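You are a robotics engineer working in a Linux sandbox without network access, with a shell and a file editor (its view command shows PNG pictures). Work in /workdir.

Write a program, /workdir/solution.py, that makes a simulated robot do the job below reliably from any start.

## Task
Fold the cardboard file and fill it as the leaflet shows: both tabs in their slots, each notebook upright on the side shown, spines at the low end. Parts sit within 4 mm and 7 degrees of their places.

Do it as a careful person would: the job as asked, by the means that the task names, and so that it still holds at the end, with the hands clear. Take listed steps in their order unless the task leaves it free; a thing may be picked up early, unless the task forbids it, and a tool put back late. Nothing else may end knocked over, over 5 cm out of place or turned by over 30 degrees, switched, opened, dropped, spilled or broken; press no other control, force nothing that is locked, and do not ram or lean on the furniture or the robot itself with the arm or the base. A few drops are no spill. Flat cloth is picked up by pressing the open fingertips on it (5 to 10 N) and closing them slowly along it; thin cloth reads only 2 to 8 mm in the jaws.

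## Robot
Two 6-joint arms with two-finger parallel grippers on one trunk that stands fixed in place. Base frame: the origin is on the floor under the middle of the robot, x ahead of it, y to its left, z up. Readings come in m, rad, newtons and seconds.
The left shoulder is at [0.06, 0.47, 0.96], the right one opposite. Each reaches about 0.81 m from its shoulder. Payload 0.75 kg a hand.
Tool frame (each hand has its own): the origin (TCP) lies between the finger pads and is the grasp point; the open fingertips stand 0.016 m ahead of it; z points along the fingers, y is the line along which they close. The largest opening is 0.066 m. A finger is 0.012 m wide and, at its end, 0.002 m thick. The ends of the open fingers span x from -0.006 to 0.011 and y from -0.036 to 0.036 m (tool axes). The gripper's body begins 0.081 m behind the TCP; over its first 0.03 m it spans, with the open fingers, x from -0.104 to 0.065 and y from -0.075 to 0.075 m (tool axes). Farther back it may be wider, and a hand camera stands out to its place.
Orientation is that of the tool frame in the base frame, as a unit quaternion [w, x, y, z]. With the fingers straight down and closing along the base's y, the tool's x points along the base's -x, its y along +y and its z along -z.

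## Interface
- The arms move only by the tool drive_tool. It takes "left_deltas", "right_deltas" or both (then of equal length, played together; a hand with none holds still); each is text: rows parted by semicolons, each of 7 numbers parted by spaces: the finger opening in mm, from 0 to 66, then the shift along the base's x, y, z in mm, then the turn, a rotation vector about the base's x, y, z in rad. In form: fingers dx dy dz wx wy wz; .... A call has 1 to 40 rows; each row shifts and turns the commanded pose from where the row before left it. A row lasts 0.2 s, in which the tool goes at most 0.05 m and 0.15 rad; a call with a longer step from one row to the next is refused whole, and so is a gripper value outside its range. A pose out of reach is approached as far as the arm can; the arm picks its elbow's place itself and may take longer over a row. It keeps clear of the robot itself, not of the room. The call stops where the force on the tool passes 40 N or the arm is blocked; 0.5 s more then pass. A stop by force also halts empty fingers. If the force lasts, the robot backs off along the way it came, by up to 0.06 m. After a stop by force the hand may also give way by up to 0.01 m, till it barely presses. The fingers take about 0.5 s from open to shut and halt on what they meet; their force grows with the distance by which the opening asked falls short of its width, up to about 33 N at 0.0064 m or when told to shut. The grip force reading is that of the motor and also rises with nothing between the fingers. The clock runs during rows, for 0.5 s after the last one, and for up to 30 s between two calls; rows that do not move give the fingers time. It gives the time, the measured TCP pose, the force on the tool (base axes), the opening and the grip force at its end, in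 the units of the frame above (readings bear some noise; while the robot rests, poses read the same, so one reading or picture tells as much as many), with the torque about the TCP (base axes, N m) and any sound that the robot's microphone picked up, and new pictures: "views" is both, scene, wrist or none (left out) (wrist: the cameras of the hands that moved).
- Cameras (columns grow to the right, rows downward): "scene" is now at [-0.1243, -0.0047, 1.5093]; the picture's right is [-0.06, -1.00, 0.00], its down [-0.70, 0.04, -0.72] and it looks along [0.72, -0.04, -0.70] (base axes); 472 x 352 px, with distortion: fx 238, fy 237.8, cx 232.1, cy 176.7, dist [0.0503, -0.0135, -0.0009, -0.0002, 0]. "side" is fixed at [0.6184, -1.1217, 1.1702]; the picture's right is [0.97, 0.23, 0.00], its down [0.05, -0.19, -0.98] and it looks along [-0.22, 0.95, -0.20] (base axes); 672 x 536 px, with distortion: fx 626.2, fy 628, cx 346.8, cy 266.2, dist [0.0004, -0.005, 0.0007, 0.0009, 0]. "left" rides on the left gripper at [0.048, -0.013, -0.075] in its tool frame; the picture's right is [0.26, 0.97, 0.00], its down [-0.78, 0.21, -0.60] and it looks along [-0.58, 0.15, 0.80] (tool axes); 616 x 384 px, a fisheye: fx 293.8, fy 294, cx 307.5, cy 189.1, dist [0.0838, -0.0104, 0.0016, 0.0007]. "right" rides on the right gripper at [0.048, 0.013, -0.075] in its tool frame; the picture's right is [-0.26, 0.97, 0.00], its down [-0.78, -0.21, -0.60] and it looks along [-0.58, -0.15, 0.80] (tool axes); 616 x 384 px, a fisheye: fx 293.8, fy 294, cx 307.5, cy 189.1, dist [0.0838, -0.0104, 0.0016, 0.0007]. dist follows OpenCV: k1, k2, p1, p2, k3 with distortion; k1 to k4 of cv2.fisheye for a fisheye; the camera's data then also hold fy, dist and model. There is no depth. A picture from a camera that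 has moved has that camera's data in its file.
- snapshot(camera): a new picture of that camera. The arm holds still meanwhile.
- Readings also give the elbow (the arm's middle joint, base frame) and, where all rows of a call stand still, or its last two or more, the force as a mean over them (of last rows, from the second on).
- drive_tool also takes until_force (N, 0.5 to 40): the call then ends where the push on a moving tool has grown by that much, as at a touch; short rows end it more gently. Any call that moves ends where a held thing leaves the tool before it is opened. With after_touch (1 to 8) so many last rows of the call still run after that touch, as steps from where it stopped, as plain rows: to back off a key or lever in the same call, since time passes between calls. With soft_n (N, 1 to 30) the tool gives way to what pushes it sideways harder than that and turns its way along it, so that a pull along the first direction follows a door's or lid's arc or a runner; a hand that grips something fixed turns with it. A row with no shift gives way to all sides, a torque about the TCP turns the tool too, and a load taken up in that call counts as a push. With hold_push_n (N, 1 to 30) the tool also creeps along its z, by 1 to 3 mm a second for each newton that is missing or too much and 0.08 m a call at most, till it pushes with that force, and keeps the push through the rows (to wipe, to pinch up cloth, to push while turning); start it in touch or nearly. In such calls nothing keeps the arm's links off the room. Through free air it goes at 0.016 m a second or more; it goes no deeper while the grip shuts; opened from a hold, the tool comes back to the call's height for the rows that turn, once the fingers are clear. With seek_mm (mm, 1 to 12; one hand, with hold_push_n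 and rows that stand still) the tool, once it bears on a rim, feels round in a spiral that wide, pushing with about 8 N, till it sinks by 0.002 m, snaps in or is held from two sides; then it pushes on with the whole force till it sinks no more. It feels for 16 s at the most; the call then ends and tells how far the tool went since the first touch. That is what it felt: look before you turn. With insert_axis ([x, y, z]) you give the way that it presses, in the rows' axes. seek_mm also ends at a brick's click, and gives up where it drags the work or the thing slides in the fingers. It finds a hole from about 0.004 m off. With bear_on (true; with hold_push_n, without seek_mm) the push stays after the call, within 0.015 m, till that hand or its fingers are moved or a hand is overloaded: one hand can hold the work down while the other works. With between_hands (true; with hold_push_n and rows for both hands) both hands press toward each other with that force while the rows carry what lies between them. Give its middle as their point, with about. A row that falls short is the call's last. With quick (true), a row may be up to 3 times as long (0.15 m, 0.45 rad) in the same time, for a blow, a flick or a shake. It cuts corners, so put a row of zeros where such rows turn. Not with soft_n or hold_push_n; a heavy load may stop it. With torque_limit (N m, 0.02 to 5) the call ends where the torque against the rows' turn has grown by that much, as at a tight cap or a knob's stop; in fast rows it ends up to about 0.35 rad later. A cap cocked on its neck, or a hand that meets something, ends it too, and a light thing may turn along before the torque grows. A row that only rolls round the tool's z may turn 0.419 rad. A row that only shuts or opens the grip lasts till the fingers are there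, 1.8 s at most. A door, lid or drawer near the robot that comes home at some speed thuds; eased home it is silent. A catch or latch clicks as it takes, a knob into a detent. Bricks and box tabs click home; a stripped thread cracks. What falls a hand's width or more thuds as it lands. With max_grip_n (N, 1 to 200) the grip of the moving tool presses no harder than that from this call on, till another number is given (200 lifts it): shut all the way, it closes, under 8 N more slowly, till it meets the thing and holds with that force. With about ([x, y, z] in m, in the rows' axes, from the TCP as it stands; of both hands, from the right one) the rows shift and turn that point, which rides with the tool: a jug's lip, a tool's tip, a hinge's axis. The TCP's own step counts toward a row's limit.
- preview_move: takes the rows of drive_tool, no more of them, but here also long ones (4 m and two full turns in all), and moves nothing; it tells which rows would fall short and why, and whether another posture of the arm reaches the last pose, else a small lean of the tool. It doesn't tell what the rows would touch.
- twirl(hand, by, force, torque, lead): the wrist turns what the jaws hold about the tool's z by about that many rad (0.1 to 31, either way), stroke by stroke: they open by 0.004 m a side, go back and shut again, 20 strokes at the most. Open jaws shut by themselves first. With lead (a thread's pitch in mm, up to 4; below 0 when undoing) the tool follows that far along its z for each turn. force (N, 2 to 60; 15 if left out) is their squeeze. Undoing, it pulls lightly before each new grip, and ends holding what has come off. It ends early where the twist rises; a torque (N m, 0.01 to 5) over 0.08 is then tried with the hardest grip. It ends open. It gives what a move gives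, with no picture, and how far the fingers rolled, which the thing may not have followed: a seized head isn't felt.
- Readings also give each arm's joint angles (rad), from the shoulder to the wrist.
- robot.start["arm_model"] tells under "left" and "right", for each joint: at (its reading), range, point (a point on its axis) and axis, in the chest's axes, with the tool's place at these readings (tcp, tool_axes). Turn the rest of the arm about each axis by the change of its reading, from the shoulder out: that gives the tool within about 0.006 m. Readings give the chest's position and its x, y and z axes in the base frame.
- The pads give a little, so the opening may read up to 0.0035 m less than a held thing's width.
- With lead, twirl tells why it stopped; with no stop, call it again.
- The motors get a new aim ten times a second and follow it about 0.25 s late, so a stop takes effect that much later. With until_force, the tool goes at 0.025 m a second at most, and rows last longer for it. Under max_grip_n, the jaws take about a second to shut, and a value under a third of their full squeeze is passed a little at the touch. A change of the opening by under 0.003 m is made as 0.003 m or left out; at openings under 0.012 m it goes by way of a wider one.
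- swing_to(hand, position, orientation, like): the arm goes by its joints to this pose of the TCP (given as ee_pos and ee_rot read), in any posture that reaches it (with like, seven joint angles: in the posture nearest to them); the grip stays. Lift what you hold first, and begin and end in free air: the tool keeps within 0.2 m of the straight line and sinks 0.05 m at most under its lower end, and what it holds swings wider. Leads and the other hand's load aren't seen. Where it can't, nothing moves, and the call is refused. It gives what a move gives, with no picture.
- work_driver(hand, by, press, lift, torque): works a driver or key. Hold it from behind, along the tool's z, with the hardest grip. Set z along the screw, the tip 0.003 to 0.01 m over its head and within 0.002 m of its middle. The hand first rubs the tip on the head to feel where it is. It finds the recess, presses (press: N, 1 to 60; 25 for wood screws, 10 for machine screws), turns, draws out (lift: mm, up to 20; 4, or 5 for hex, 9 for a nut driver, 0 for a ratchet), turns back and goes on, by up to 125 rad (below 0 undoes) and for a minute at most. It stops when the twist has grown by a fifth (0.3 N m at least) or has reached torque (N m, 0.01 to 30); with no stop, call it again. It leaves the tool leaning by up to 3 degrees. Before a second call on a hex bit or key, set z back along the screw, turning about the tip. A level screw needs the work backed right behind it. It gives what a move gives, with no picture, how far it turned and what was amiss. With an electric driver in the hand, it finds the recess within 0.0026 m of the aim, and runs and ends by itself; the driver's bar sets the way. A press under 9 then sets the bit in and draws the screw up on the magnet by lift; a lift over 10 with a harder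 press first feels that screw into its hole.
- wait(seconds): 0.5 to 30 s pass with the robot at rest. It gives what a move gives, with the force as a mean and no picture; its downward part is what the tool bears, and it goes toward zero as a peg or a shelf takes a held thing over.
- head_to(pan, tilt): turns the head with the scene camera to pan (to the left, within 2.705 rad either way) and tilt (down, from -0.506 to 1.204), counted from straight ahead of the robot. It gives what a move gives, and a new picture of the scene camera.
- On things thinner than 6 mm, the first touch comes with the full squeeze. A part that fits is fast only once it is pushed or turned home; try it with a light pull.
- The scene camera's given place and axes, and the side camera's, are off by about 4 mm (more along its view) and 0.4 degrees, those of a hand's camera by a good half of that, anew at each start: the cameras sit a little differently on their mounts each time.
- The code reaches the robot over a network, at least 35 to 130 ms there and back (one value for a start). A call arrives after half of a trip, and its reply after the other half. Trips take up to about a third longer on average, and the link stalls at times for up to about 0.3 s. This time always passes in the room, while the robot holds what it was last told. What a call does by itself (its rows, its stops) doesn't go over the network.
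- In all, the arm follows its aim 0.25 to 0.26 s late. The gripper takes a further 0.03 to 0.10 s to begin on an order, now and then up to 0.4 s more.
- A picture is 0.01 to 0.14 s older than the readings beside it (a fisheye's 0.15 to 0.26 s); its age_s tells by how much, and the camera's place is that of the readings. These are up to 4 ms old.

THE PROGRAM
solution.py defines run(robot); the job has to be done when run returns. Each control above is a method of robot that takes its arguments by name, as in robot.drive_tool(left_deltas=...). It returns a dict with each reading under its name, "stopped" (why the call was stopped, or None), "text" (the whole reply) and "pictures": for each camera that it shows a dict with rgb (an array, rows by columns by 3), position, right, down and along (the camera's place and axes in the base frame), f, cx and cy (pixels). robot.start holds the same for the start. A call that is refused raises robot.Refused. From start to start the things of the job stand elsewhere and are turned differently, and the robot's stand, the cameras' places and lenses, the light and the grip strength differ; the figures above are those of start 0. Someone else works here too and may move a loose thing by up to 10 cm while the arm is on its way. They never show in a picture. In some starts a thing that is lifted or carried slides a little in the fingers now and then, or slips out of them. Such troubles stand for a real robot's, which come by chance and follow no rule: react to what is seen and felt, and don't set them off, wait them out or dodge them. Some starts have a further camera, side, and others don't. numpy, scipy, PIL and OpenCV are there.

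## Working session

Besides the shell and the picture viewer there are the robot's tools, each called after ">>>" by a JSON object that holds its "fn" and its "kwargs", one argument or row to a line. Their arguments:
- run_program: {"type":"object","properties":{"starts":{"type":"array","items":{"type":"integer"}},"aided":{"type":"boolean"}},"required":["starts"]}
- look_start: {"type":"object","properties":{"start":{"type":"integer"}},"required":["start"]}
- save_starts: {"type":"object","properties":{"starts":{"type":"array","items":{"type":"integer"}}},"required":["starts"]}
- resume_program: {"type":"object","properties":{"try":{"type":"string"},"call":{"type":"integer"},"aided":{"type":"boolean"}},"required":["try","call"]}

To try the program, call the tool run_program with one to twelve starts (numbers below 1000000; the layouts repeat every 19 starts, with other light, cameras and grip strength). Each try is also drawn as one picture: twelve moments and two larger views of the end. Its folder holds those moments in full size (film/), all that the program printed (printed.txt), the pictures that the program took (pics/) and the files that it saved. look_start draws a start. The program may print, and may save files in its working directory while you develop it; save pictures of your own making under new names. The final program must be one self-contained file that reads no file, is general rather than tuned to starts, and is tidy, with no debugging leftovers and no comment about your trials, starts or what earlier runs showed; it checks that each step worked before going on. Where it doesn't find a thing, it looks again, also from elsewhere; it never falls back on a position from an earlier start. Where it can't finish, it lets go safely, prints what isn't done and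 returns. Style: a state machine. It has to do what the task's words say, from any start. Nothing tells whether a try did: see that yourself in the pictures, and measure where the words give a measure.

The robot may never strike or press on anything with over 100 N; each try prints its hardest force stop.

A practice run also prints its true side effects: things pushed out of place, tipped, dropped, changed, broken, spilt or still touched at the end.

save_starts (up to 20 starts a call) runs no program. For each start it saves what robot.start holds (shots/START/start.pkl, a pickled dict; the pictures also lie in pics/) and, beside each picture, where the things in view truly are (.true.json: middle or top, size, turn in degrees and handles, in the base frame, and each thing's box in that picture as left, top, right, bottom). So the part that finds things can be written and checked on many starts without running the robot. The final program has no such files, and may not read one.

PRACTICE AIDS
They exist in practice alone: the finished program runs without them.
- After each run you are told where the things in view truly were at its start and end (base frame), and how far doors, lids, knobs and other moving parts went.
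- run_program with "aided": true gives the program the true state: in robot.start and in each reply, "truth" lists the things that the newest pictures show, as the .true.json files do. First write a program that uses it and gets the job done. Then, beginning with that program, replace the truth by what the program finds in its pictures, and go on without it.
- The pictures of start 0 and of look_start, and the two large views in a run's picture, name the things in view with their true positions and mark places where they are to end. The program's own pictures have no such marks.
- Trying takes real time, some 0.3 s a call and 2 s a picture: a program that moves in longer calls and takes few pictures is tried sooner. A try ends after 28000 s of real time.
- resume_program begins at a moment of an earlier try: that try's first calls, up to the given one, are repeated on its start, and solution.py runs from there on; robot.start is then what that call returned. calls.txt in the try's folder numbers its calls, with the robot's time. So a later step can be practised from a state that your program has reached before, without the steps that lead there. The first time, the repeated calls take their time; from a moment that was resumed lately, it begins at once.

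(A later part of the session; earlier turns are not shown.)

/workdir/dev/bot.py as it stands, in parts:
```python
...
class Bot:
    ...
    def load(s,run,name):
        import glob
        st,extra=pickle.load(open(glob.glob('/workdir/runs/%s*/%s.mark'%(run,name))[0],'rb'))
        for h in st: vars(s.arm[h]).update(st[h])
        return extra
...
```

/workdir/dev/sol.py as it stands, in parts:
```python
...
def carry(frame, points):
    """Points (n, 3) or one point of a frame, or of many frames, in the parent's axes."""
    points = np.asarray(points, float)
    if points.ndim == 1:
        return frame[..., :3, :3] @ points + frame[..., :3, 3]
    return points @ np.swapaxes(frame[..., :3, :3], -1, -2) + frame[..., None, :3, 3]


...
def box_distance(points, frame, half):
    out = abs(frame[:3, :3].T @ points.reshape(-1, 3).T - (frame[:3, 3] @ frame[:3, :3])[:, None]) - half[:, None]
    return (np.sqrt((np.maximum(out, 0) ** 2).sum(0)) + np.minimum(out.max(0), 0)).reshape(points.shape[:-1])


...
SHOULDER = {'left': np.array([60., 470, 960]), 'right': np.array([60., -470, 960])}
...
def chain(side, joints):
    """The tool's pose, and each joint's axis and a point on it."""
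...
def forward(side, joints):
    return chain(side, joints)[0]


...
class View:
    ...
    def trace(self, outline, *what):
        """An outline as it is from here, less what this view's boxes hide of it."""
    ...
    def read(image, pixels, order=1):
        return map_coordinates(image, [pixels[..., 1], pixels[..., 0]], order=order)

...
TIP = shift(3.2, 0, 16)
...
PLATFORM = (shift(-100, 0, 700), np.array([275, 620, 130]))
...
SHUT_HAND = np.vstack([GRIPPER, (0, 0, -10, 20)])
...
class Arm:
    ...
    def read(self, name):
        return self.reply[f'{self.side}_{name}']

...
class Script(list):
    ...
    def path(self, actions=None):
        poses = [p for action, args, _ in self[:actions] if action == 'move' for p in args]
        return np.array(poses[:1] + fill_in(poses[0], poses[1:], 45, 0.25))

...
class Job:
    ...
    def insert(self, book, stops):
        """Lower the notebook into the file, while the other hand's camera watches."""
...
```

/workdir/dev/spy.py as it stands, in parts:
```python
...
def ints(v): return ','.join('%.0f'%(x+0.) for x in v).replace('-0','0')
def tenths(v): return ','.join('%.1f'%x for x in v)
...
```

```bash
cd /workdir; cat > dev/sh.py <<'EOF'
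import sys,glob,pickle
sys.path.insert(0,'/workdir/dev')
from spy import *
for run in sorted(glob.glob('runs/0[89]*')):
    p=run+'/trace.pkl'
    if not os.path.exists(p) or 'SHORT' not in open(run+'/out.txt').read(): continue
    last=None
    with open(p,'rb') as f:
        while True:
            try: d=pickle.load(f)
            except Exception: break
            if 'goal' not in d or d['control']!='drive_tool' or d['stopped']: continue
            miss=np.linalg.norm((d['target']-d['tip'])[:3,3])
            if miss>14 and abs(d['push']).max()==0:
                side=d['side']; raw=forward(side,d['joints'])@TIP
                if last is not None and np.linalg.norm(raw[:3,3]-last)<12: continue
                last=raw[:3,3]
                balls=carry(raw,SHUT_HAND[:,:3]); g=box_distance(balls,*PLATFORM)-SHUT_HAND[:,3]
                _,ax,pts=chain(side,d['joints']); fa=np.linspace(pts[2],pts[3],7); gf=box_distance(fa,*PLATFORM)
                sh=np.linalg.norm(balls[:,:2]-SHOULDER[side][:2],axis=1)-SHUT_HAND[:,3]
                print(run[5:],d['n'],side[0],d['doing'][:22],'miss %.0f'%miss,'tip',ints(raw[:3,3]),'z',ints(10*raw[:3,2]),'x',ints(10*raw[:3,0]),'plat',ints(g),'fore %.0f'%gf.min(),'sh %.0f'%sh.min(),'q',tenths(d['joints']))
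EOF
python3 dev/sh.py | cut -c1-250
```

```text
091_start213 40 r begin miss 20 tip 213,199,995 z 5,6,-6 x -6,7,3 plat 159,243,201,175,211,212,241,180,154 fore 286 sh 484 q 1.5,0.7,1.1,2.4,-0.7,-0.1
091_start213 661 r (look) miss 27 tip 307,3,1048 z 1,2,-10 x -2,-10,-2 plat 347,304,322,345,298,348,397,284,242 fore 371 sh 438 q 1.1,0.5,0.9,0.0,1.5,-0.3
091_start213 665 r (look) miss 33 tip 326,-19,1039 z 1,2,-10 x -4,-9,-2 plat 344,301,320,350,292,344,393,284,245 fore 375 sh 435 q 1.1,0.4,1.0,-0.0,1.5,-0.1
091_start213 666 r (look) miss 33 tip 342,-42,1040 z 2,1,-10 x -6,-7,-2 plat 346,307,325,364,292,348,394,290,254 fore 383 sh 424 q 1.0,0.4,1.0,-0.1,1.5,0.2
091_start213 667 r (look) miss 33 tip 357,-67,1041 z 2,1,-10 x -8,-5,-2 plat 348,316,331,379,296,353,398,298,265 fore 386 sh 420 q 1.0,0.4,1.1,-0.1,1.5,0.4
091_start213 668 r (look) miss 32 tip 372,-91,1037 z 2,0,-10 x -9,-3,-2 plat 344,324,334,389,295,354,398,303,271 fore 388 sh 418 q 1.0,0.4,1.1,-0.2,1.5,0.7
091_start213 669 r (look) miss 30 tip 386,-116,1036 z 2,-1,-10 x -10,0,-2 plat 342,337,340,399,299,359,402,310,280 fore 389 sh 404 q 0.9,0.4,1.1,-0.2,1.6,0.9
091_start213 670 r (look) miss 30 tip 401,-139,1034 z 2,-1,-10 x -9,3,-2 plat 341,353,347,406,305,365,407,318,289 fore 386 sh 396 q 0.9,0.4,1.1,-0.3,1.6,1.1
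091_start213 671 r (look) miss 34 tip 407,-141,975 z 2,-1,-10 x -9,3,-3 plat 294,310,302,366,258,316,354,278,257 fore 380 sh 397 q 0.9,0.4,1.3,-0.3,1.4,1.2
091_start213 673 r (look) miss 30 tip 418,-108,971 z 2,-1,-10 x -9,3,-2 plat 300,315,307,372,263,321,358,284,263 fore 360 sh 430 q 0.9,0.5,1.1,-0.3,1.5,1.2
091_start213 674 r (look) miss 29 tip 433,-73,969 z 2,-1,-10 x -9,3,-2 plat 309,325,317,383,272,329,365,295,276 fore 322 sh 466 q 0.9,0.7,0.8,-0.3,1.6,1.2
091_start213 675 r (look) miss 30 tip 446,-49,971 z 2,-1,-10 x -9,3,-2 plat 319,336,327,394,282,339,373,306,288 fore 256 sh 492 q 0.9,1.0,0.3,-0.3,1.9,1.1
091_start213 676 r (look) miss 16 tip 426,-31,938 z 2,-1,-10 x -9,2,-3 plat 279,295,287,356,241,297,330,269,255 fore 288 sh 490 q 1.0,0.8,0.6,-0.3,1.6,1.2
091_start244 43 r begin miss 24 tip 159,196,995 z 5,5,-6 x -5,8,3 plat 170,249,210,187,215,225,258,184,151 fore 303 sh 504 q 1.6,0.8,0.8,2.4,-1.0,-0.2
091_start244 58 l slide l 360,200,-80 miss 44 tip 212,376,792 z -2,2,-10 x -8,5,3 plat 47,90,66,106,46,92,143,33,19 fore 188 sh 137 q 0.6,0.1,2.5,-0.1,0.8,0.0
091_start244 63 l slide l 360,200,-80 miss 115 tip 208,379,750 z -2,2,-10 x -8,5,3 plat 10,69,38,94,6,57,105,26,16 fore 150 sh 135 q 0.6,0.2,2.5,-0.1,0.6,0.0
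091_start244 76 l slide l 360,200,-80 miss 44 tip 212,377,792 z -2,2,-10 x -8,5,3 plat 47,91,66,106,46,92,143,34,19 fore 188 sh 138 q 0.6,0.1,2.5,-0.1,0.8,0.0
091_start244 863 r (look) miss 66 tip 413,56,1136 z 1,9,-3 x -1,-3,-9 plat 416,361,386,451,347,382,390,379,369 fore 391 sh 414 q 0.8,0.4,1.2,1.0,0.7,-1.1
091_start244 865 r (look) miss 78 tip 399,51,1135 z 2,9,-3 x -1,-3,-9 plat 406,354,377,444,337,373,382,370,360 fore 397 sh 399 q 0.8,0.3,1.3,1.1,0.6,-1.1
091_start244 866 r (look) miss 89 tip 383,46,1134 z 2,9,-3 x -1,-3,-9 plat 393,346,366,435,325,362,371,360,350 fore 400 sh 382 q 0.8,0.2,1.4,1.1,0.6,-1.2
091_start244 867 r (look) miss 64 tip 361,58,1100 z 1,9,-3 x -1,-3,-9 plat 357,307,329,396,288,325,336,321,310 fore 378 sh 381 q 0.9,0.3,1.5,1.2,0.6,-1.4
091_start244 868 r (look) miss 64 tip 360,57,1065 z 1,9,-3 x -1,-3,-9 plat 329,276,299,365,260,295,305,291,281 fore 350 sh 381 q 0.9,0.3,1.6,1.4,0.5,-1.5
091_start244 869 r (look) miss 65 tip 361,56,1033 z 1,9,-3 x -1,-3,-9 plat 305,246,272,336,235,267,276,266,257 fore 321 sh 379 q 0.9,0.3,1.7,1.6,0.5,-1.8
091_start244 870 r (look) miss 63 tip 360,56,1011 z 1,9,-3 x -1,-3,-9 plat 287,224,252,315,216,246,252,247,240 fore 298 sh 378 q 0.9,0.3,1.7,1.8,0.5,-1.9
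091_start244 872 r (look) miss 61 tip 357,57,969 z 1,9,-3 x -1,-3,-9 plat 259,188,220,280,188,213,219,217,210 fore 264 sh 379 q 0.9,0.4,1.8,1.9,0.6,-2.1
091_start244 876 l (look) miss 29 tip 346,104,993 z 3,3,-9 x 1,9,3 plat 236,309,270,241,279,287,328,246,221 fore 370 sh 406 q 1.1,0.4,1.2,-0.4,1.6,-0.7
092_start244 45 r begin miss 25 tip 159,195,993 z 5,5,-7 x -5,8,3 plat 169,248,209,187,214,224,258,183,150 fore 303 sh 504 q 1.6,0.8,0.8,2.4,-1.0,-0.2
092_start244 60 l slide l 360,200,-80 miss 45 tip 211,376,792 z -2,2,-10 x -8,5,3 plat 47,90,65,106,45,91,143,33,18 fore 188 sh 137 q 0.6,0.1,2.5,-0.1,0.8,0.0
092_start244 65 l slide l 360,200,-80 miss 115 tip 208,379,750 z -2,2,-10 x -8,5,3 plat 10,69,38,94,7,57,105,26,15 fore 150 sh 135 q 0.6,0.2,2.5,-0.1,0.6,0.0
092_start244 78 l slide l 360,200,-80 miss 44 tip 212,377,792 z -2,2,-10 x -8,5,3 plat 47,90,65,106,45,92,143,33,19 fore 188 sh 137 q 0.6,0.1,2.5,-0.1,0.8,0.0
092_start244 415 l fold first low ear:2(0 miss 34 tip 261,282,803 z 3,5,-8 x 8,-6,-1 plat 100,11,56,48,80,67,105,52,63 fore 150 sh 189 q 1.1,0.3,2.2,2.6,-1.1,0.8
092_start244 519 l fold first low ear:0(0 miss 37 tip 254,257,794 z 4,2,-9 x -6,8,-2 plat 12,83,43,81,18,62,109,34,54 fore 154 sh 207 q 1.2,0.2,2.4,-0.8,0.7,1.0
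092_start250 549 r curl low wall:0(0.35) miss 15 tip 178,98,880 z 6,0,-8 x 3,9,2 plat 78,142,110,90,112,131,172,78,38 fore 217 sh 464 q 1.6,0.9,0.8,-0.7,1.5,-2.6
```

View /workdir/start0/pics/000_side.png

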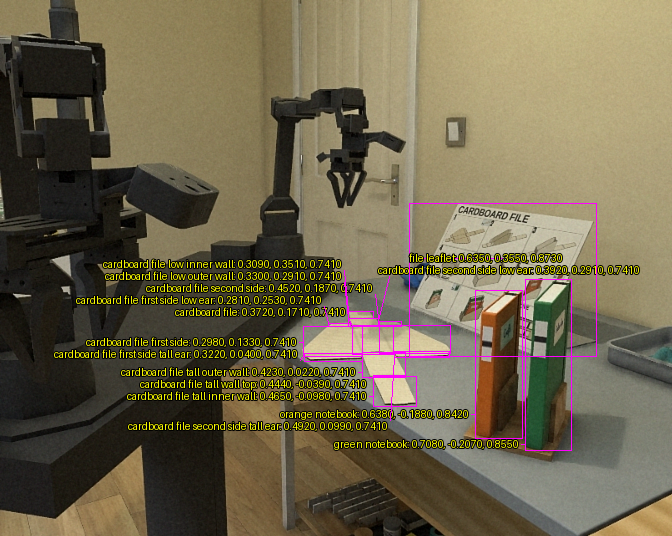

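```bash
cd /workdir; cut -c1-200 runs/092_start247/out.txt | tail -22; echo; cut -c1-230 runs/092_start250/out.txt | tail -32
```

```text
 407 raise low wall:16(0.27)      @425,323,-41 F 59/62/62 S 60/64/59 L 47/1/1 T 36/1/1 !fste+14 
 422 slide l 320,120,-90          @321,115,-90 F 59/62/62 S 60/64/59 L 46/1/1 T 35/1/1 !fste+12,sste+15,tow+4 
 453 curl low wall:0(0.46)        @322,118,-90 F 59/63/62 S 56/64/59 L 52/62/25 T 35/1/1 !sste+11,tow+5 
 496 latch low wall:0(0.47)       @325,119,-91 F 58/87/62 S 56/87/59 L 88/81/98 T 34/1/1 slip slip click
 529 curl tall wall:11(0.50)      @324,118,-91 F 58/87/63 S 56/87/59 L 88/81/98 T 46/84/2 
 586 latch tall wall:4(0.33)      @324,118,-91 F 53/87/86 S 53/87/86 L 87/81/98 T 86/96/84 slip click
 602 slide l 380,120,-60          @377,120,-61 F 53/87/86 S 53/87/86 L 87/81/98 T 86/96/84 
 626 stand first side:0(0.52)     @378,123,-62 F 91/89/89 S 53/89/89 L 90/81/98 T 90/95/85 v4 
 646 stand second side:1(0.48)    @379,124,-62 F 91/89/89 S 91/89/89 L 90/81/98 T 90/95/85 
   orange r2 true tilt 0.0 err 1.0,0.8,-0.5 yaw -0.8 seen -0.0,0.0  
 663 orange                       @379,124,-62 F 91/89/89 S 91/89/89 L 90/81/98 T 90/95/85 v3 RECOVER(no room to orange)
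   orange r2 true tilt 0.0 err 0.3,0.6,-0.8 yaw -0.3 seen 0.0,-0.1  
 682 orange                       @379,124,-62 F 91/89/89 S 91/89/89 L 90/81/98 T 90/95/85 v4 RECOVER(no room to orange)
   orange r2 true tilt 0.0 err 0.4,0.1,-0.9 yaw -0.1 seen 0.0,-0.0  
 697 orange                       @379,124,-62 F 91/89/89 S 91/89/89 L 90/81/98 T 90/95/85 RECOVER(no room to orange)
   orange r2 true tilt 0.0 err 0.3,0.3,-0.9 yaw 0.1 seen 0.0,-0.1  
 716 orange                       @379,124,-62 F 91/89/89 S 91/89/89 L 90/81/98 T 90/95/85 v4 RECOVER(no room to orange)
   orange r2 true tilt 0.0 err 1.1,-0.2,-1.2 yaw -0.0 seen 0.0,-0.1  
 731 orange                       @379,124,-62 F 91/89/89 S 91/89/89 L 90/81/98 T 90/95/85 RECOVER(no room to orange)
   orange r2 true tilt 0.0 err 0.7,0.4,-0.9 yaw -0.2 seen 0.0,-0.0  
 750 orange                       @379,124,-62 F 91/89/89 S 91/89/89 L 90/81/98 T 90/95/85 v4 RECOVER(no room to orange)
END (look)  sim 1456 real 1657 cpu 416

 414 fold second tall ear:0(0.43) @349,420,-93 F 59/20/64 S 63/15/63 L 1/1/0? T 0/0/0 
 432 fold first low ear:1(0.37)   @348,420,-94 F 58/66/64 S 63/15/63 L 0/1/0 T 0/0?/0? 
 450 fold second low ear:0(0.42)  @343,421,-95 F 58/66/64 S 59/62/63 L 0/1/0? T 0/0/0 
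 471 slide l 420,460,-100         @421,460,-100 F 58/66/64 S 59/62/63 L 1/0/0 T 0/0/0 
 490 raise tall wall:0(0.35)      @421,457,-101 F 58/66/64 S 56/62/63 L 1/0?/0? T 35/1/1 !ss+4 
 508 raise low wall:4(0.30)       @424,461,-101 F 58/65/64 S 56/62/63 L 47/1/1 T 37/1/1? 
 526 slide l 340,100,-120         @341,99,-120 F 57/65/64 S 56/62/63 L 47/1/1 T 37/1/1 
 557 curl low wall:0(0.35)        @345,100,-119 F 55/66/64 S 54/62/63 L 54/69/12 T 37/1/1? SHORT right hand out of reach, approached as far as the arm can: row 6 (row 6: the arm would meet the robo
 601 latch low wall:0(0.30)       @347,97,-120 F 54/87/64 S 54/87/63 L 87/85/94 T 35/1/1 SHORT right hand out of reach, approached as far as the arm can: row 7 (row 7: the arm would meet the robo slip slip click
 616 slide l 440,180,130          @443,177,130 F 54/87/64 S 54/87/63 L 87?/84/95 T 34/1/1 
 649 curl tall wall:2(0.43)       @443,178,131 F 54/87/64 S 54/87/63 L 87/84/95 T 46/84/2 
 705 latch tall wall:0(0.24)      @445,179,130 F 52/86/85 S 52/86/85 L 86/84/95 T 85/92/88 click
 720 slide l 420,180,150          @419,179,150 F 52/86/85 S 52/86/85 L 86/84/95 T 85/92/88 
 740 stand first side:0(0.56)     @418,178,150 F 91/89/89 S 52/89/89 L 90/84/95 T 90/92/88 
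 760 stand second side:0(0.45)    @420,179,150 F 91/89/89 S 91/89/89 L 90/84/95 T 90/92/88 
 777 slide l 280,20,110           @278,20,110 F 91/89/89 S 91/89/89 L 90/84/95 T 90/92/88 
   orange r2 true tilt 0.0 err 0.1,0.2,0.2 yaw -0.5 seen 0.0,-0.0  
   orange held2 true @0.0,8.0,160.5 yaw 0.2 tilt 1.0 err 0.6,-1.3,0.0 yaw -0.1 seen 0.3,1.0  
   orange held2 true @-3.5,7.1,149.5 yaw 0.2 tilt 0.0 err 0.8,-0.9,0.0 yaw -0.4 seen 0.0,-0.1  (file err -1.7,-0.3,-0.1)
   orange l2 true @-2.4,-1.7,-0.5 yaw -0.8 tilt 0.0 err 0.4,-1.1,0.4 yaw 1.3 seen 0.0,0.0  (file err -2.2,-1.7,-0.1)
   orange l2 true @-3.9,3.1,-0.5 yaw -0.8 tilt 0.0 err 0.6,-1.2,0.7 yaw 0.1 seen 0.0,-0.0  (file err -2.2,0.9,0.1)
   orange l2 true @-4.5,2.2,-0.5 yaw 0.2 tilt 0.0 err 0.7,-1.4,0.5 yaw -0.1 seen -0.0,0.0  (file err -2.1,0.0,0.1)
 905 orange:(15, 3),(0, 160),0(0.40) @278,20,110 F 91/89/89 S 91/89/89 L 90/84/95 T 90/92/88 v4 (file err -1.8,1.1,-0.6 v4) (file err -2.1,-0.6,0.1)
   orange l2 true @-4.5,2.2,-0.5 yaw 0.2 tilt 0.0 err 0.4,-1.2,0.6 yaw -0.4 seen 0.0,0.0  
   green r4 true tilt 0.0 err 0.6,-0.3,-2.4 yaw -0.4 seen 0.2,0.0  
   green held2 true @-185.0,15.4,159.0 yaw 0.2 tilt 1.0 err 2.6,-3.1,1.6 yaw -0.8 seen 0.6,0.9  
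   green held2 true @-5.4,0.6,147.0 yaw 0.2 tilt 1.0 err 0.1,-0.3,0.4 yaw 0.4 seen -0.6,-0.1  (file err -2.9,0.7,0.3)
   green l2 true @-1.9,1.5,0.0 yaw -0.8 tilt 0.0 err 0.4,-0.9,-0.1 yaw 0.7 seen 0.0,0.0  (file err -1.2,0.6,-0.2)
 999 green:(15, 3),(185, 156),0(0.45) @278,20,110 F 91/89/89? S 90/89/89 L 90/84/95 T 90/92/88 (file err -0.0,-1.4,-0.4) (file err -1.5,0.4,-0.2)
   orange l2 true @-4.5,2.2,-0.5 yaw 0.2 tilt 0.0 err 0.5,-0.7,0.7 yaw -0.2 seen -0.0,-0.0  
   green l2 true @-1.9,1.5,0.0 yaw -0.8 tilt 0.0 err 0.5,-0.2,-0.3 yaw 0.1 seen 0.1,-0.0  
END (look)  sim 1850 real 1982 cpu 381
```

```bash
cd /workdir; cat src/65_books.py src/75_eyes.py
```

```text
# ---------------------------------------------------------- the notebooks
# A notebook's frame: the origin under its middle, x from the spine to the fore-edge.

# Its weight in N; its redness and yellowness; the mix of red, green and blue in which it stands out; where it stands in
# the rack and where it ends in the file; how deep it is gripped; the grips, by the fingers' lean and their place along
# its top; how far to the second side of its place it comes over the file and goes down; and the gates it may come
# through: so far behind its place and so high.
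Book = namedtuple('Book', 'name size weight tint mix slot place depth grips aside gates')
BOOKS = (Book('orange', np.array([150, 22, 185]), 4.8, (0.4, 0.4), (0.85, 0, -1.1), shift(0, 36, 10), shift(0, -14.5, CARD),
              30, ((0, 0), (15, 3), (30, 2), (75, -16), (88, -14), (60, -22)), (7, 7), ((0, 160),)),
         Book('green', np.array([155, 24, 210]), 6.1, (-0.2, 0.2), (-2.3, 2.3, -0.45), shift(0, -36, 10), shift(0, 14, CARD),
              21, ((0, 0), (15, 3), (30, 5), (45, 5), (60, 3), (72, 0), (82, -5)), (12, -1), ((0, 212), (185, 156))))


def filed_before(book):
    return BOOKS[:[other.name for other in BOOKS].index(book.name)]


def standing(frame, size):
    return frame @ shift(z=size[2] / 2), size / 2


def outline_of(size):
    return grid(np.linspace(-0.5, 0.5, 7), (-0.5, 0.5), (0, 1)) * size


FILE_BOXES = [standing(shift(x), np.array([length, 68, height])) for x, length, height in ((0, 198, 72), (25, 148, 97), (55, 88, 126))]


def book_hold(book, lean, x):
    depth = book.depth if lean < 70 else book.depth - 4
    return hand((x, 0, book.size[2] - depth), (cs(lean)[1], 0, -cs(lean)[0]), Y)


def hover(tip):
    return up(back(tip, 75), 45)


def way_in(book, gate):
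    """From the gate to the mouth of the file, and down to its floor; as frames from the notebook's place."""
    over, down = book.aside
    return pose(origin=[(-gate[0], over, gate[1]), (0, over, 154), (0, down, 152), (0, down, 108), (0, down, 66), (0, 0, 44)])


def way_out(draw, turn):
    """Up from where a notebook stands, as 6 frames from there.

    Far out the shoulder cannot raise it: so it may first be drawn back along the rack, and swung in about the wrist.
    """
    swung = shift(-draw) @ hinge((-210, 0, 0), Z, turn)
    return [HERE, shift(z=8), shift(-draw, 0, 8), *[up(swung, height) for height in (8, 76, 140)]]


WAYS_OUT = np.array([way_out(*way) for way in ((0, 0), (60, 0), (110, 0), (160, 0), (170, 35))])


def book_route(book, frame, places, gate, way):
    """A notebook's frames on the way to each place: 6 to lift it; 6 across to the gate; then in."""
    out = frame @ WAYS_OUT[way]
    start, height = spot_of(out[-1]), out[-1, 2, 3] - TABLE
    down = places[:, None] @ way_in(book, gate)
    t = np.linspace(1 / 6, 5 / 6, 5)[:, None]
    across = on_table(start + spot_way(start, spot_of(down[:, 0]))[:, None] * t)
    across = across @ pose(origin=Z * (height + np.minimum(2 * t, 1) * (gate[1] - height)))
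    return np.concatenate([np.broadcast_to(out, (len(places), 6, 4, 4)), across, down, places[:, None]], 1)


def misplaced(book, frame, state):
    """How far a notebook is from its place; a degree counts as half a millimetre."""
    middle = shift(z=book.size[2] / 2)
    off = untwist(inverse(on_table(state[:3]) @ book.place @ middle) @ frame @ middle)
    return max(np.hypot(*off[:2]), np.degrees(np.linalg.norm(off[3:])) / 2)


class Load:
    """A notebook in a hand, and the way by which it came."""

    def __init__(self, arm, book, frame):
        self.arm, self.book, self.trail = arm, book, [frame]
        self.seen_at(frame)

    def seen_at(self, frame):
        self.hold = inverse(frame) @ self.arm.tip

    @property
    def frame(self):
        return self.arm.tip @ inverse(self.hold)

    @property
    def held(self):
        return abs(self.arm.width + 1.5 - self.book.size[1]) < 4

    @property
    def lag(self):
        """How far the hand has stayed above where it was sent."""
        return (self.arm.tip - self.arm.target)[2, 3]

    def can_follow(self, frames, room):
        path = np.array(fill_in(self.frame, frames, 40, 0.2)) @ self.hold
        return self.arm.reach.margins(path[None], room, 0.05)[0].max() > 0.04

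    def take(self):
        self.arm.grip(0, FULL)
        if not self.held:
            raise Trouble(f'the fingers missed the {self.book.name} notebook')
        self.arm.load = self.book.weight

    def reach(self, frame, step):
        """Take the notebook to a frame; false if it meets something or comes to rest on it."""
        arrived = self.arm.move(frame @ self.hold, step=step, angle=0.07)
        if not self.held:
            raise Trouble(f'the {self.book.name} notebook slipped from the fingers')
        return arrived and self.lag < 7

    def lower(self, *frames):
        """The same in short steps, each corrected by what the one before fell short."""
        for frame in fill_in(self.frame, frames, 14, 1):
            start = self.arm.goal
            if not self.reach(frame, 5):
                return False
            self.arm.trim(start)
        return True

    def bring(self, *frames, step=16):
        for frame in frames:
            if not self.reach(frame, step):
                raise Trouble(f'the {self.book.name} notebook met something')
            self.trail.append(frame)

    def set_down(self, frame):
        """Go down until the notebook stands, hand its weight over, and open the fingers a little."""
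        for depth in (0, 3, 6, 9):
            if not self.reach(up(frame, -depth), 3) or self.lag > 3:
                break
        if self.lag - depth > 9:
            raise Trouble(f'the {self.book.name} notebook does not go down')
        self.arm.relax()
        self.arm.grip(self.book.size[1] + 10)

    def retreat(self, room):
        """Go back with the notebook to where there is bare table to stand it on, or else to where it came from."""
        outline, others = outline_of(self.book.size), room.without(self.book.name)
        while len(self.trail) > 2:
            here = self.trail.pop()
            self.reach(here, 8)
            spots = spot_of(here) + grid((0, -50, 50, -100, 100), (0, -50, 50, -100, 100), [0])
            for low in on_table(spots[others.holds(outline, spots, 30) & (here[2, 3] > TABLE + 130)]):
                path = np.array(fill_in(here, [here, up(low, here[2, 3] - TABLE), up(low, 4)], 40, 1))
                if others.distance(carry(path, outline) + 25 * Z).min() > 15 and self.can_follow(path, others):
                    self.bring(*path, step=8)
                    return low
        return self.trail[0]

    def leave(self, room):
        """Take the hand away, having put down what it still holds."""
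        if self.held:
            frame = self.retreat(room)
            room.put(self.book, frame)
            self.set_down(frame)
        elif self.arm.load:
            height = self.trail[0][2, 3] - TABLE if len(self.trail) < 5 else 0
            room.put(self.book, up(on_table(spot_of(self.frame)), height))
        self.arm.load = 0
        self.arm.grip(self.book.size[1] + 12)
        self.arm.move(up(self.arm.target, self.book.depth + 30), step=6)
        self.arm.grip(WIDE)


# ----------------------------------------------------------------- looking

class Eyes:
    """Chooses where to look from, and tells what is there."""

    def __init__(self, robot, room):
        self.robot, self.room = robot, room
        self.chance = np.random.default_rng(0)

    def scene(self, *head):
        reply = self.robot.head_to(pan=head[0], tilt=head[1]) if head else self.robot.snapshot(camera='scene')
        picture = reply['pictures']['scene']
        return View(picture, camera_place(picture)).balance(np.array([450, 150]))

    def survey(self, elsewhere):
        """Find everything on the table with the head's camera; gives the state of the blank."""
        aside = elsewhere * self.chance.uniform(-1, 1, 2) * (0.3, 0.12)
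        views = [self.scene(*np.array([pan, 0.8]) + aside) for pan in (0.6, -0.35, 0.15)][::-1]
        state = find_blank(views)
        rack, merit, _ = sight_rack(BOOKS, views[0], np.array([550, 0, 0]), 416, 180)
        leaflet, share = sight_leaflet(views, np.array([650, 200, -90]), 352, 78)
        if merit < 1 or share < 0.5:
            raise Trouble(f'the {"rack" if merit < 1 else "leaflet"} is not in sight')
        self.room.put_rack(rack, BOOKS)
        self.room.put_leaflet(leaflet)
        map_table(self.room, views, state)
        return state

    def look_round(self):
        """Notice if the rack, with the notebooks that wait in it, or the leaflet has been moved."""
        view, waiting = self.scene(), [book for book in BOOKS if self.room.in_rack(book)]
        if waiting:
            rack, merit, before = sight_rack(waiting, view, self.room.rack, 112, 48)
            if merit > max(1, 1.5 * before):
                self.room.put_rack(rack, waiting)
        leaflet, share = sight_leaflet([view], self.room.leaflet, 112, 42)
        if share > 0.8:
            self.room.put_leaflet(leaflet)

    def sight_book(self, book):
        """Notice if a notebook stands elsewhere than it is thought to, in the rack or on the table."""
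        spot, merit, before = sight_rack([book], self.scene(), spot_of(self.room.books[book.name] @ inverse(book.slot)), 416, 180)
        if merit > max(0.5, 1.5 * before):
            frame = on_table(spot) @ book.slot
            in_rack = box_distance(frame[:3, 3], *self.room.things['rack']) < 0
            self.room.put(book, frame if in_rack else on_table(spot_of(frame)))

    def sight_file(self, state, reach, turn):
        """Where the head's camera sees the file in some shape, the rack aside."""
        view = self.scene()
        rack = view.project(carry(on_table(self.room.rack), outline_of(RACK)))
        cv2.fillConvexPoly(view.usable, cv2.convexHull(np.int32(rack)), 0)
        return match_outline([view], partial(contour, state), state[:3], reach, turn)[0]

    def in_the_way(self, arm, boxes=()):
        return [*boxes, *self.room.things.values(), *arm.partner.boxes(arm.partner.target)]

    def places(self, arm, things, slopes, count, had, steep):
        """Joint angles for looking at some points; slopes tells what a view measures."""
        candidates = viewpoints(arm, self.room, things, (275, 400), self.chance, 60, steep)
        if len(candidates) < 12:
            candidates = np.vstack([candidates, viewpoints(arm, self.room, things, (400, 560), self.chance, 60, steep)])
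        return most_telling(candidates, lambda joints: slopes(arm.lens.but(place=arm.camera(joints))), count, arm.goal, had)

    @staticmethod
    def look_from(arm, places):
        views = []
        for joints in places:
            arm.travel(joints)
            views.append(arm.look())
        return views

    def file_places(self, arm, state, focus, count, had, boxes):
        """Where to look at the file from, above all at some of its panels."""
        def slopes(view):
            edge = view.but(boxes=boxes).trace(contour, state)
            shown = view.shows(view.project(edge.points))
            in_focus = (shown * focus[edge.panel]).sum() / focus[EDGE_PANEL].sum()
            return (state_slopes(state, edge) / view.pixel_size(edge.points)[:, None])[shown] * shown.mean() ** 2 * (0.1 + in_focus)

        points = each(panel_frames(state)[EDGE_PANEL], EDGE_POINTS)
        stressed = np.resize(points[focus[EDGE_PANEL]][::7], (len(points) // 10, 3))
        return self.places(arm, np.vstack([points[::7], stressed]), slopes, count, had, 0.55 if self.room.reserved else 0.72)

    def find_file(self, arm, guesses, creases, boxes=()):
        """The file's state. Looks again while it is unclear, above all at some creases, or not as first guessed."""
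        focus = np.array([name in creases or not creases for name in PANELS])
        watched = [0, 1, *[SLOT[name] for name in creases if name[0] not in ('top', 'inner')]]
        expected, aim, places, views, boxes = guesses[0], guesses[0], [], [], self.in_the_way(arm, boxes)
        for count in (2, 1, 1):
            more = self.file_places(arm, aim, focus, count, places, boxes)
            places += more
            views += [view.balance(aim[:2]).but(boxes=boxes) for view in self.look_from(arm, more)]
            state, doubt, share = fit_file(views, guesses, 24, 9)
            if share < 0.8:
                state, doubt, share = max((state, doubt, share), fit_file(views, guesses, 160, 60), key=lambda fit: fit[2])
            surprising = any(fold.done(state) != fold.done(expected) for fold in FOLDS)
            if share > 0.87 and doubt[watched].max() < 3.5 and (len(views) > 2 or not surprising):
                break
            if share > 0.65:
                aim, guesses = state, [np.r_[state[:3], guess[3:]] for guess in guesses]
        if share < (0.68 if spot_distance(state[:3], expected[:3]) < 8 else 0.75):
            raise Lost('the file is not where it should be')
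        return state

    @staticmethod
    def still_there(view, outline, frame):
        """Whether a view shows the outline of a thing about where it was."""
        fitting = snap([view], outline, frame, freedom((4, 4, 1), (0.1, 0.1, 1.5)), (9, 6, 4, 3))[1]
        return len(fitting) >= 0.4 * view.shows(view.project(view.trace(outline).points)).sum()

    def find_book(self, arm, book, frame, fit=fit_book):
        """The frame of a notebook that is about where it is thought to be."""
        def slopes(view):
            edge = view.but(boxes=boxes).trace(book_outline, book, frame)
            shown = view.shows(view.project(edge.points))
            return view.slopes(edge, frame)[shown] * freedom(1, 0.3) * shown.sum() / (len(shown) + 10)

        boxes, places, views = self.room.hiding(book) + arm.partner.boxes(arm.partner.target), [], []
        for count in (2, 1, 1):
            more = self.places(arm, carry(frame, outline_of(book.size)), slopes, count, places, 0.45)
            places += more
            views += self.look_from(arm, more)
            in_colour = [book_view(view, book, boxes) for view in views]
            found = fit(in_colour, book, frame)
            share, weight = book_shown(in_colour, book, found)
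            if (share > 0.65 and weight > 15) or (len(views) == 4 and share > 0.5 and weight > 5):
                return found
        raise Trouble(f'the {book.name} notebook is not where it should be')
```

```bash
cd /workdir; cat src/30_card.py src/45_fit.py
```

```text
# ---------------------------------------------------------------- the file
# Its frame: the origin under the middle of the floor, x to the tall end, y to the second side.
# Its state: x, y and turn on the table, then the angle of each crease.

FIRST, SECOND, LOW, TALL = -1, 1, -1, 1
CARD = 3.0
Panel = namedtuple('Panel', 'parent point axis outline')
WALL_X = {TALL: (97.2, 218.1, 225.0, 343.8), LOW: (97.2, 155.4, 162.2, 218.3)}
EAR_X, EAR_TIP, SIDE_Y = 94.0, 121.5, 31.5


def band(x0, x1, w0, w1):
    return np.array([(x0, -w0), (x1, -w1), (x1, w1), (x0, w0)])


def side_top(x):
    return min(152.7, 89.3 + (x + EAR_X) * 63.4 / 152.5)


def cut_blank():
    panels = {'floor': Panel(None, None, None, band(-97.2, 97.2, SIDE_Y, SIDE_Y))}
    for s in (FIRST, SECOND):
        outline = [(-EAR_X, SIDE_Y), (-EAR_X, 89.3), (58.5, 152.7), (EAR_X, 152.7), (EAR_X, SIDE_Y)]
        panels['side', s] = Panel('floor', (0, s * SIDE_Y, CARD / 2), s * X, np.array(outline) * (1, s))
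        for e, root, tip in ((LOW, 87.5, 75.5), (TALL, 149.5, 138.7)):
            outline = [(EAR_X, 35), (EAR_X, root), (EAR_TIP, tip), (EAR_TIP, 39), (EAR_TIP - 4, 35)]
            panels['ear', s, e] = Panel(('side', s), (e * EAR_X, 0, CARD / 2), -e * Y, np.array(outline) * (e, s))
    for e, x in WALL_X.items():
        parent = 'floor'
        for i, (part, w0, w1) in enumerate((('outer', 33, 33), ('top', 28.7, 28.7), ('inner', 28.8, 25.6))):
            panels[part, e] = Panel(parent, (e * x[i], 0, CARD / 2), -e * Y, band(e * x[i], e * x[i + 1], w0, w1))
            parent = part, e
    return panels


PANELS = cut_blank()
NUMBER = {name: i for i, name in enumerate(PANELS)}
SLOT = {name: i + 2 for name, i in NUMBER.items() if i}


def lineage(name):
    return [] if name == 'floor' else lineage(PANELS[name].parent) + [name]


def altered(state, changes):
    state = np.array(state, float)
    for name, angle in changes.items():
        state[SLOT[name]] = angle
    return state


def strip_angles(state, e):
    return state[[SLOT[part, e] for part in ('outer', 'top', 'inner')]]


def curled_over(state, e):
    return strip_angles(state, e)[1:].sum() > 66


def latched(state, e):
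    outer, top, inner = strip_angles(state, e)
    return outer > 74 and outer + top + inner > 250


def panel_frame(name, state):
    """Takes a point of the flat blank to where this panel has it, in the file's frame."""
    frame = HERE
    for link in lineage(name):
        frame = frame @ hinge(PANELS[link].point, PANELS[link].axis, state[..., SLOT[link]])
    return frame


def panel_frames(state):
    """The frames of all panels in the base frame: (..., panels, 4, 4)."""
    frames = {'floor': on_table(state[..., :3])}
    for name, slot in SLOT.items():
        panel = PANELS[name]
        frames[name] = frames[panel.parent] @ hinge(panel.point, panel.axis, state[..., slot])
    return np.stack(list(frames.values()), -3)


def edges_of(outline):
    """Start, direction, outward normal and length of each edge of a convex outline."""
    for a, b in zip(outline, np.roll(outline, -1, 0)):
        along = unit(b - a)
        out = np.array([along[1], -along[0]])
        yield a, along, out * np.sign(out @ (a - outline.mean(0))), np.linalg.norm(b - a)


def model_blank(spacing=4.0):
    """Points along all edges with their outward normals and panels, and the faces of each panel."""
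    points, normals, owners, faces = [], [], [], []
    for i, panel in enumerate(PANELS.values()):
        planes = [(0, 0, -1, 0), (0, 0, 1, -CARD)]
        for a, along, out, length in edges_of(panel.outline):
            planes.append((*out, 0, -out @ a))
            n = int((length - 3) / spacing)
            for t in (np.arange(n) - (n - 1) / 2) * spacing + length / 2:
                points.append((*(a + t * along), CARD / 2))
                normals.append((*out, 0))
                owners.append(i)
        faces.append((planes + planes[2:])[:7])
    return np.array(points), np.array(normals), np.array(owners), np.array(faces, float)


EDGE_POINTS, EDGE_NORMALS, EDGE_PANEL, FACES = model_blank()
MOVED_BY = np.array([[link in lineage(name) for link in SLOT] for name in PANELS])
HINGE_POINTS = np.array([PANELS[name].point for name in SLOT])
HINGE_AXES = np.array([PANELS[name].axis for name in SLOT])


def each(frames, points, w=1):
    """Row by row, points (w=1) or directions (w=0) carried by their own frames."""
    return (frames[..., :3, :3] @ points[..., None])[..., 0] + w * frames[..., :3, 3]


def shape_of(state):
    """Points all over the file, in its own frame."""
    return each(panel_frames(np.r_[0, 0, 0, state[3:]])[EDGE_PANEL], EDGE_POINTS)[::7] - TABLE * Z


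def card_distance(state, points):
    """How far points of the base frame are from each panel: (..., panels)."""
    planes = FACES @ inverse(panel_frames(state))
    out = np.maximum(np.tensordot(points, planes[..., :3], (-1, -1)) + planes[..., 3], 0)
    return np.hypot(out[..., :2].max(-1), out[..., 2:].max(-1))


def cast(frames, eye, rays):
    """The first panel that each unit ray meets (-1 for none), and how far away."""
    planes = (FACES @ inverse(frames)).reshape(-1, 4)
    slope = (planes[:, :3] @ rays.T).reshape(len(PANELS), 7, -1)
    t = -(planes @ np.append(eye, 1)).reshape(-1, 7, 1) / np.where(slope == 0, 1e-9, slope)
    enter, leave = np.where(slope < 0, t, 0).max(1), np.where(slope >= 0, t, np.inf).min(1)
    depth = np.where(enter < leave, enter, np.inf)
    return np.where(np.isfinite(depth.min(0)), depth.argmin(0), -1), depth.min(0)


FREE_EDGE = (card_distance(np.zeros(15), EDGE_POINTS + TABLE * Z) < 0.5).sum(1) == 1


class Contour(namedtuple('Contour', 'points across rim panel outer')):
    """Points round the faces that show; rim is the width of the cut beside them, outer ones have no card behind."""

    def only(self, which):
        return Contour(*[part[which] for part in self])


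def contour(state, eye):
    frames = panel_frames(state)
    own = frames[EDGE_PANEL]
    points, out, face = each(own, EDGE_POINTS), each(own, EDGE_NORMALS, 0), own[:, :3, 2]
    face = face * np.sign((face * (eye - points)).sum(1))[:, None]
    across = unit(np.cross(np.cross(face, out), points - eye))
    across *= np.sign((across * out).sum(1))[:, None]
    points, rim = points + CARD / 2 * face, CARD * np.maximum(-(across * face).sum(1), 0)
    far = np.linalg.norm(points - eye, axis=1)
    _, depth = cast(frames, eye, unit(points - 0.3 * across - eye))
    behind, depth_behind = cast(frames, eye, unit(points + (rim + np.where(FREE_EDGE, 3, 1))[:, None] * across - eye))
    inner = FREE_EDGE & (behind != EDGE_PANEL) & (depth_behind > far + 6)
    beyond = rim * np.where(FREE_EDGE, 0.5 * (behind >= 0), 1)
    edge = Contour(points + beyond[:, None] * across, across, rim - beyond, EDGE_PANEL, behind < 0)
    return edge.only((depth > far - 5) & (edge.outer | inner))


def state_slopes(state, edge):
    """How far each edge point moves across itself for a unit change of each figure of the state."""
    frames = panel_frames(state)
    pivots = np.vstack([frames[0, :3, 3], each(frames[1:], HINGE_POINTS)])
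    axes = np.vstack([Z, each(frames[1:], HINGE_AXES, 0)])
    slopes = np.radians(turning(edge, axes, pivots))
    slopes[:, 1:] *= MOVED_BY[edge.panel]
    return np.hstack([edge.across[:, :2], slopes])


def turning(edge, axes, pivots):
    return (np.cross(axes, edge.points[:, None] - pivots) * edge.across[:, None]).sum(-1)



# -------------------------------------------------------- finding the file

def support(views, state):
    """For each panel, how many of its edge points the pictures should show, and how many of them they do."""
    counts = np.zeros((2, len(PANELS)))
    for view in views:
        edge = view.trace(contour, state)
        peaks = view.find_edges(edge, 2.5)[1]
        weights = np.where(edge.outer, 1, 0.5) * np.isfinite(peaks)
        counts += [np.bincount(edge.panel, w, len(PANELS)) for w in (weights, weights * np.clip(np.nan_to_num(peaks) / 0.5, 0, 1))]
    return counts


def borne_out(views, state):
    shown, found = support(views, state).sum(1)
    return found / max(shown, 70 * len(views))


def likely_states(views, state, reach, turn):
    """The state with the file moved to the two different spots where its outline fits best."""
    spots = match_outline(views, partial(contour, state), state[:3], reach, turn)
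    return [np.r_[spot, state[3:]] for spot in (spots[0], *spots[spot_distance(spots, spots[0]) > 20][:1])]


def bent(state, name, angle):
    """The state with one crease at an angle; the two at the top of a wall count as one."""
    if name[0] != 'top':
        return altered(state, {name: angle})
    top = min(0.9 * angle, 85)
    return altered(state, {name: top, ('inner', name[1]): angle - top})


def search_crease(views, state, name, likely):
    """Turn one crease to where the pictures bear its panels out best, with a liking for some angles."""
    panel, hanging = PANELS[name], MOVED_BY[:, SLOT[name] - 3]
    own = hanging if name[0] == 'top' else np.arange(len(PANELS)) == NUMBER[name]
    fine, angles, merits = np.arange(-10, 10, 4 if name[0] == 'ear' else 1), [], []
    for angle in range(5, 180 if name[0] == 'top' else 90, 20):
        trial, merit = bent(state, name, angle), np.zeros((len(fine), len(PANELS)))
        parent = panel_frames(trial)[NUMBER[panel.parent]]
        turns = parent @ hinge(panel.point, panel.axis, fine) @ inverse(parent)
        for view in views:
            edge = view.trace(contour, trial)
            for part, frames in ((edge.only(hanging[edge.panel]), turns), (edge.only(~hanging[edge.panel]), HERE)):
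                merit += view.evidence(part, frames, 3) @ np.eye(len(PANELS))[part.panel]
        angles.extend(angle + fine)
        merits.extend(merit[:, own | ~hanging].sum(1) + np.maximum(merit[:, hanging & ~own].sum(1), 0))
    strange = np.minimum(abs(np.subtract.outer(angles, likely)).min(1) / 20, 4 if name[0] == 'ear' else 2)
    return angles[np.argmax(merits - 6 * strange)]


def refine(views, state, spread, reaches=(6, 4, 3, 3)):
    """Draw the outline onto the edges in the pictures. Gives the state and how doubtful each figure of it stays."""
    start = state
    for reach in reaches:
        slopes, misses = [], []
        for view in views:
            edge = view.trace(contour, state)
            miss, peaks = view.find_edges(edge, reach)
            weights = np.where(peaks > 0.25, np.where(edge.outer, 1, 0.6), 0)
            slopes.append(state_slopes(state, edge) * (weights / view.pixel_size(edge.points))[:, None])
            misses.append(miss * weights)
        slopes = np.vstack(slopes) / 2
        state = state + robust_step(slopes, np.concatenate(misses) / 2, spread, max(0.5, reach / 6), state - start)
    return state, np.sqrt(np.diag(np.linalg.inv(slopes.T @ slopes + np.diag(spread ** -2.0))))


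LOOSE, RIGID = np.array([6, 6, 3] + [6] * 12), np.array([6, 6, 3] + [0.001] * 12)


def locked(state):
    """The state as latched walls allow it, and how free each of its figures is."""
    spread, squared = LOOSE.copy(), max(state[SLOT['side', s]] for s in (FIRST, SECOND)) > 80
    for e in (LOW, TALL):
        if latched(state, e):
            outer, ears = 90 if squared else 86, [('ear', s, e) for s in (FIRST, SECOND)]
            angles = {('outer', e): outer, ('top', e): 89, ('inner', e): 90, **dict.fromkeys(ears, outer - 0.5)}
            state, spread = altered(state, angles), altered(spread, dict.fromkeys(angles, 0.2 if squared else 1))
    if latched(state, LOW) and latched(state, TALL):
        upright = {('side', s): 90.5 for s in (FIRST, SECOND) if state[SLOT['side', s]] > 88}
        state, spread = altered(state, upright), altered(spread, dict.fromkeys(upright, 0.2))
    return state, spread


def fit_file(views, guesses, reach, turn):
    """The state that the pictures show, how doubtful its figures are, and the share of its outline that they bear out."""
    def crease(state, name):
        return state[SLOT[name]] + (state[SLOT['inner', name[1]]] if name[0] == 'top' else 0)

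    def merit(state):
        shown, found = support(views, state).sum(1)
        strange = sum(min(min(abs(crease(state, name) - crease(guess, name)) for guess in guesses) / 20, 3) for name in creases)
        return found - 0.7 * shown - 2 * strange

    fast = [e for e in (LOW, TALL) if all(latched(guess, e) for guess in guesses)]
    creases = [name for name in SLOT if name[0] == 'side' or (name[0] != 'inner' and name[-1] not in fast)]
    starts = [refine(views, start, LOOSE)[0] for guess in guesses for start in likely_states(views, guess, reach, turn)]
    state = max(starts, key=merit)
    for name in creases:
        likely = [crease(guess, name) for guess in guesses]
        shown, found = support(views, state)[:, MOVED_BY[:, SLOT[name] - 3]].sum(1)
        if np.ptp(likely) > 4 or found < 0.85 * shown:
            angle = search_crease(views, state, name, likely)
            if abs(angle - crease(state, name)) > 3:
                state = max(state, refine(views, bent(state, name, angle), LOOSE, (4, 3))[0], key=merit)
    state, spread = locked(state)
    fits = [refine(views, start, spread, (4, 3, 2)) for start in (state, likely_states(views, state, 8, 3)[0])]
    state, doubt = max(fits, key=lambda fit: merit(fit[0]))
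    return state, doubt, borne_out(views, state)
```

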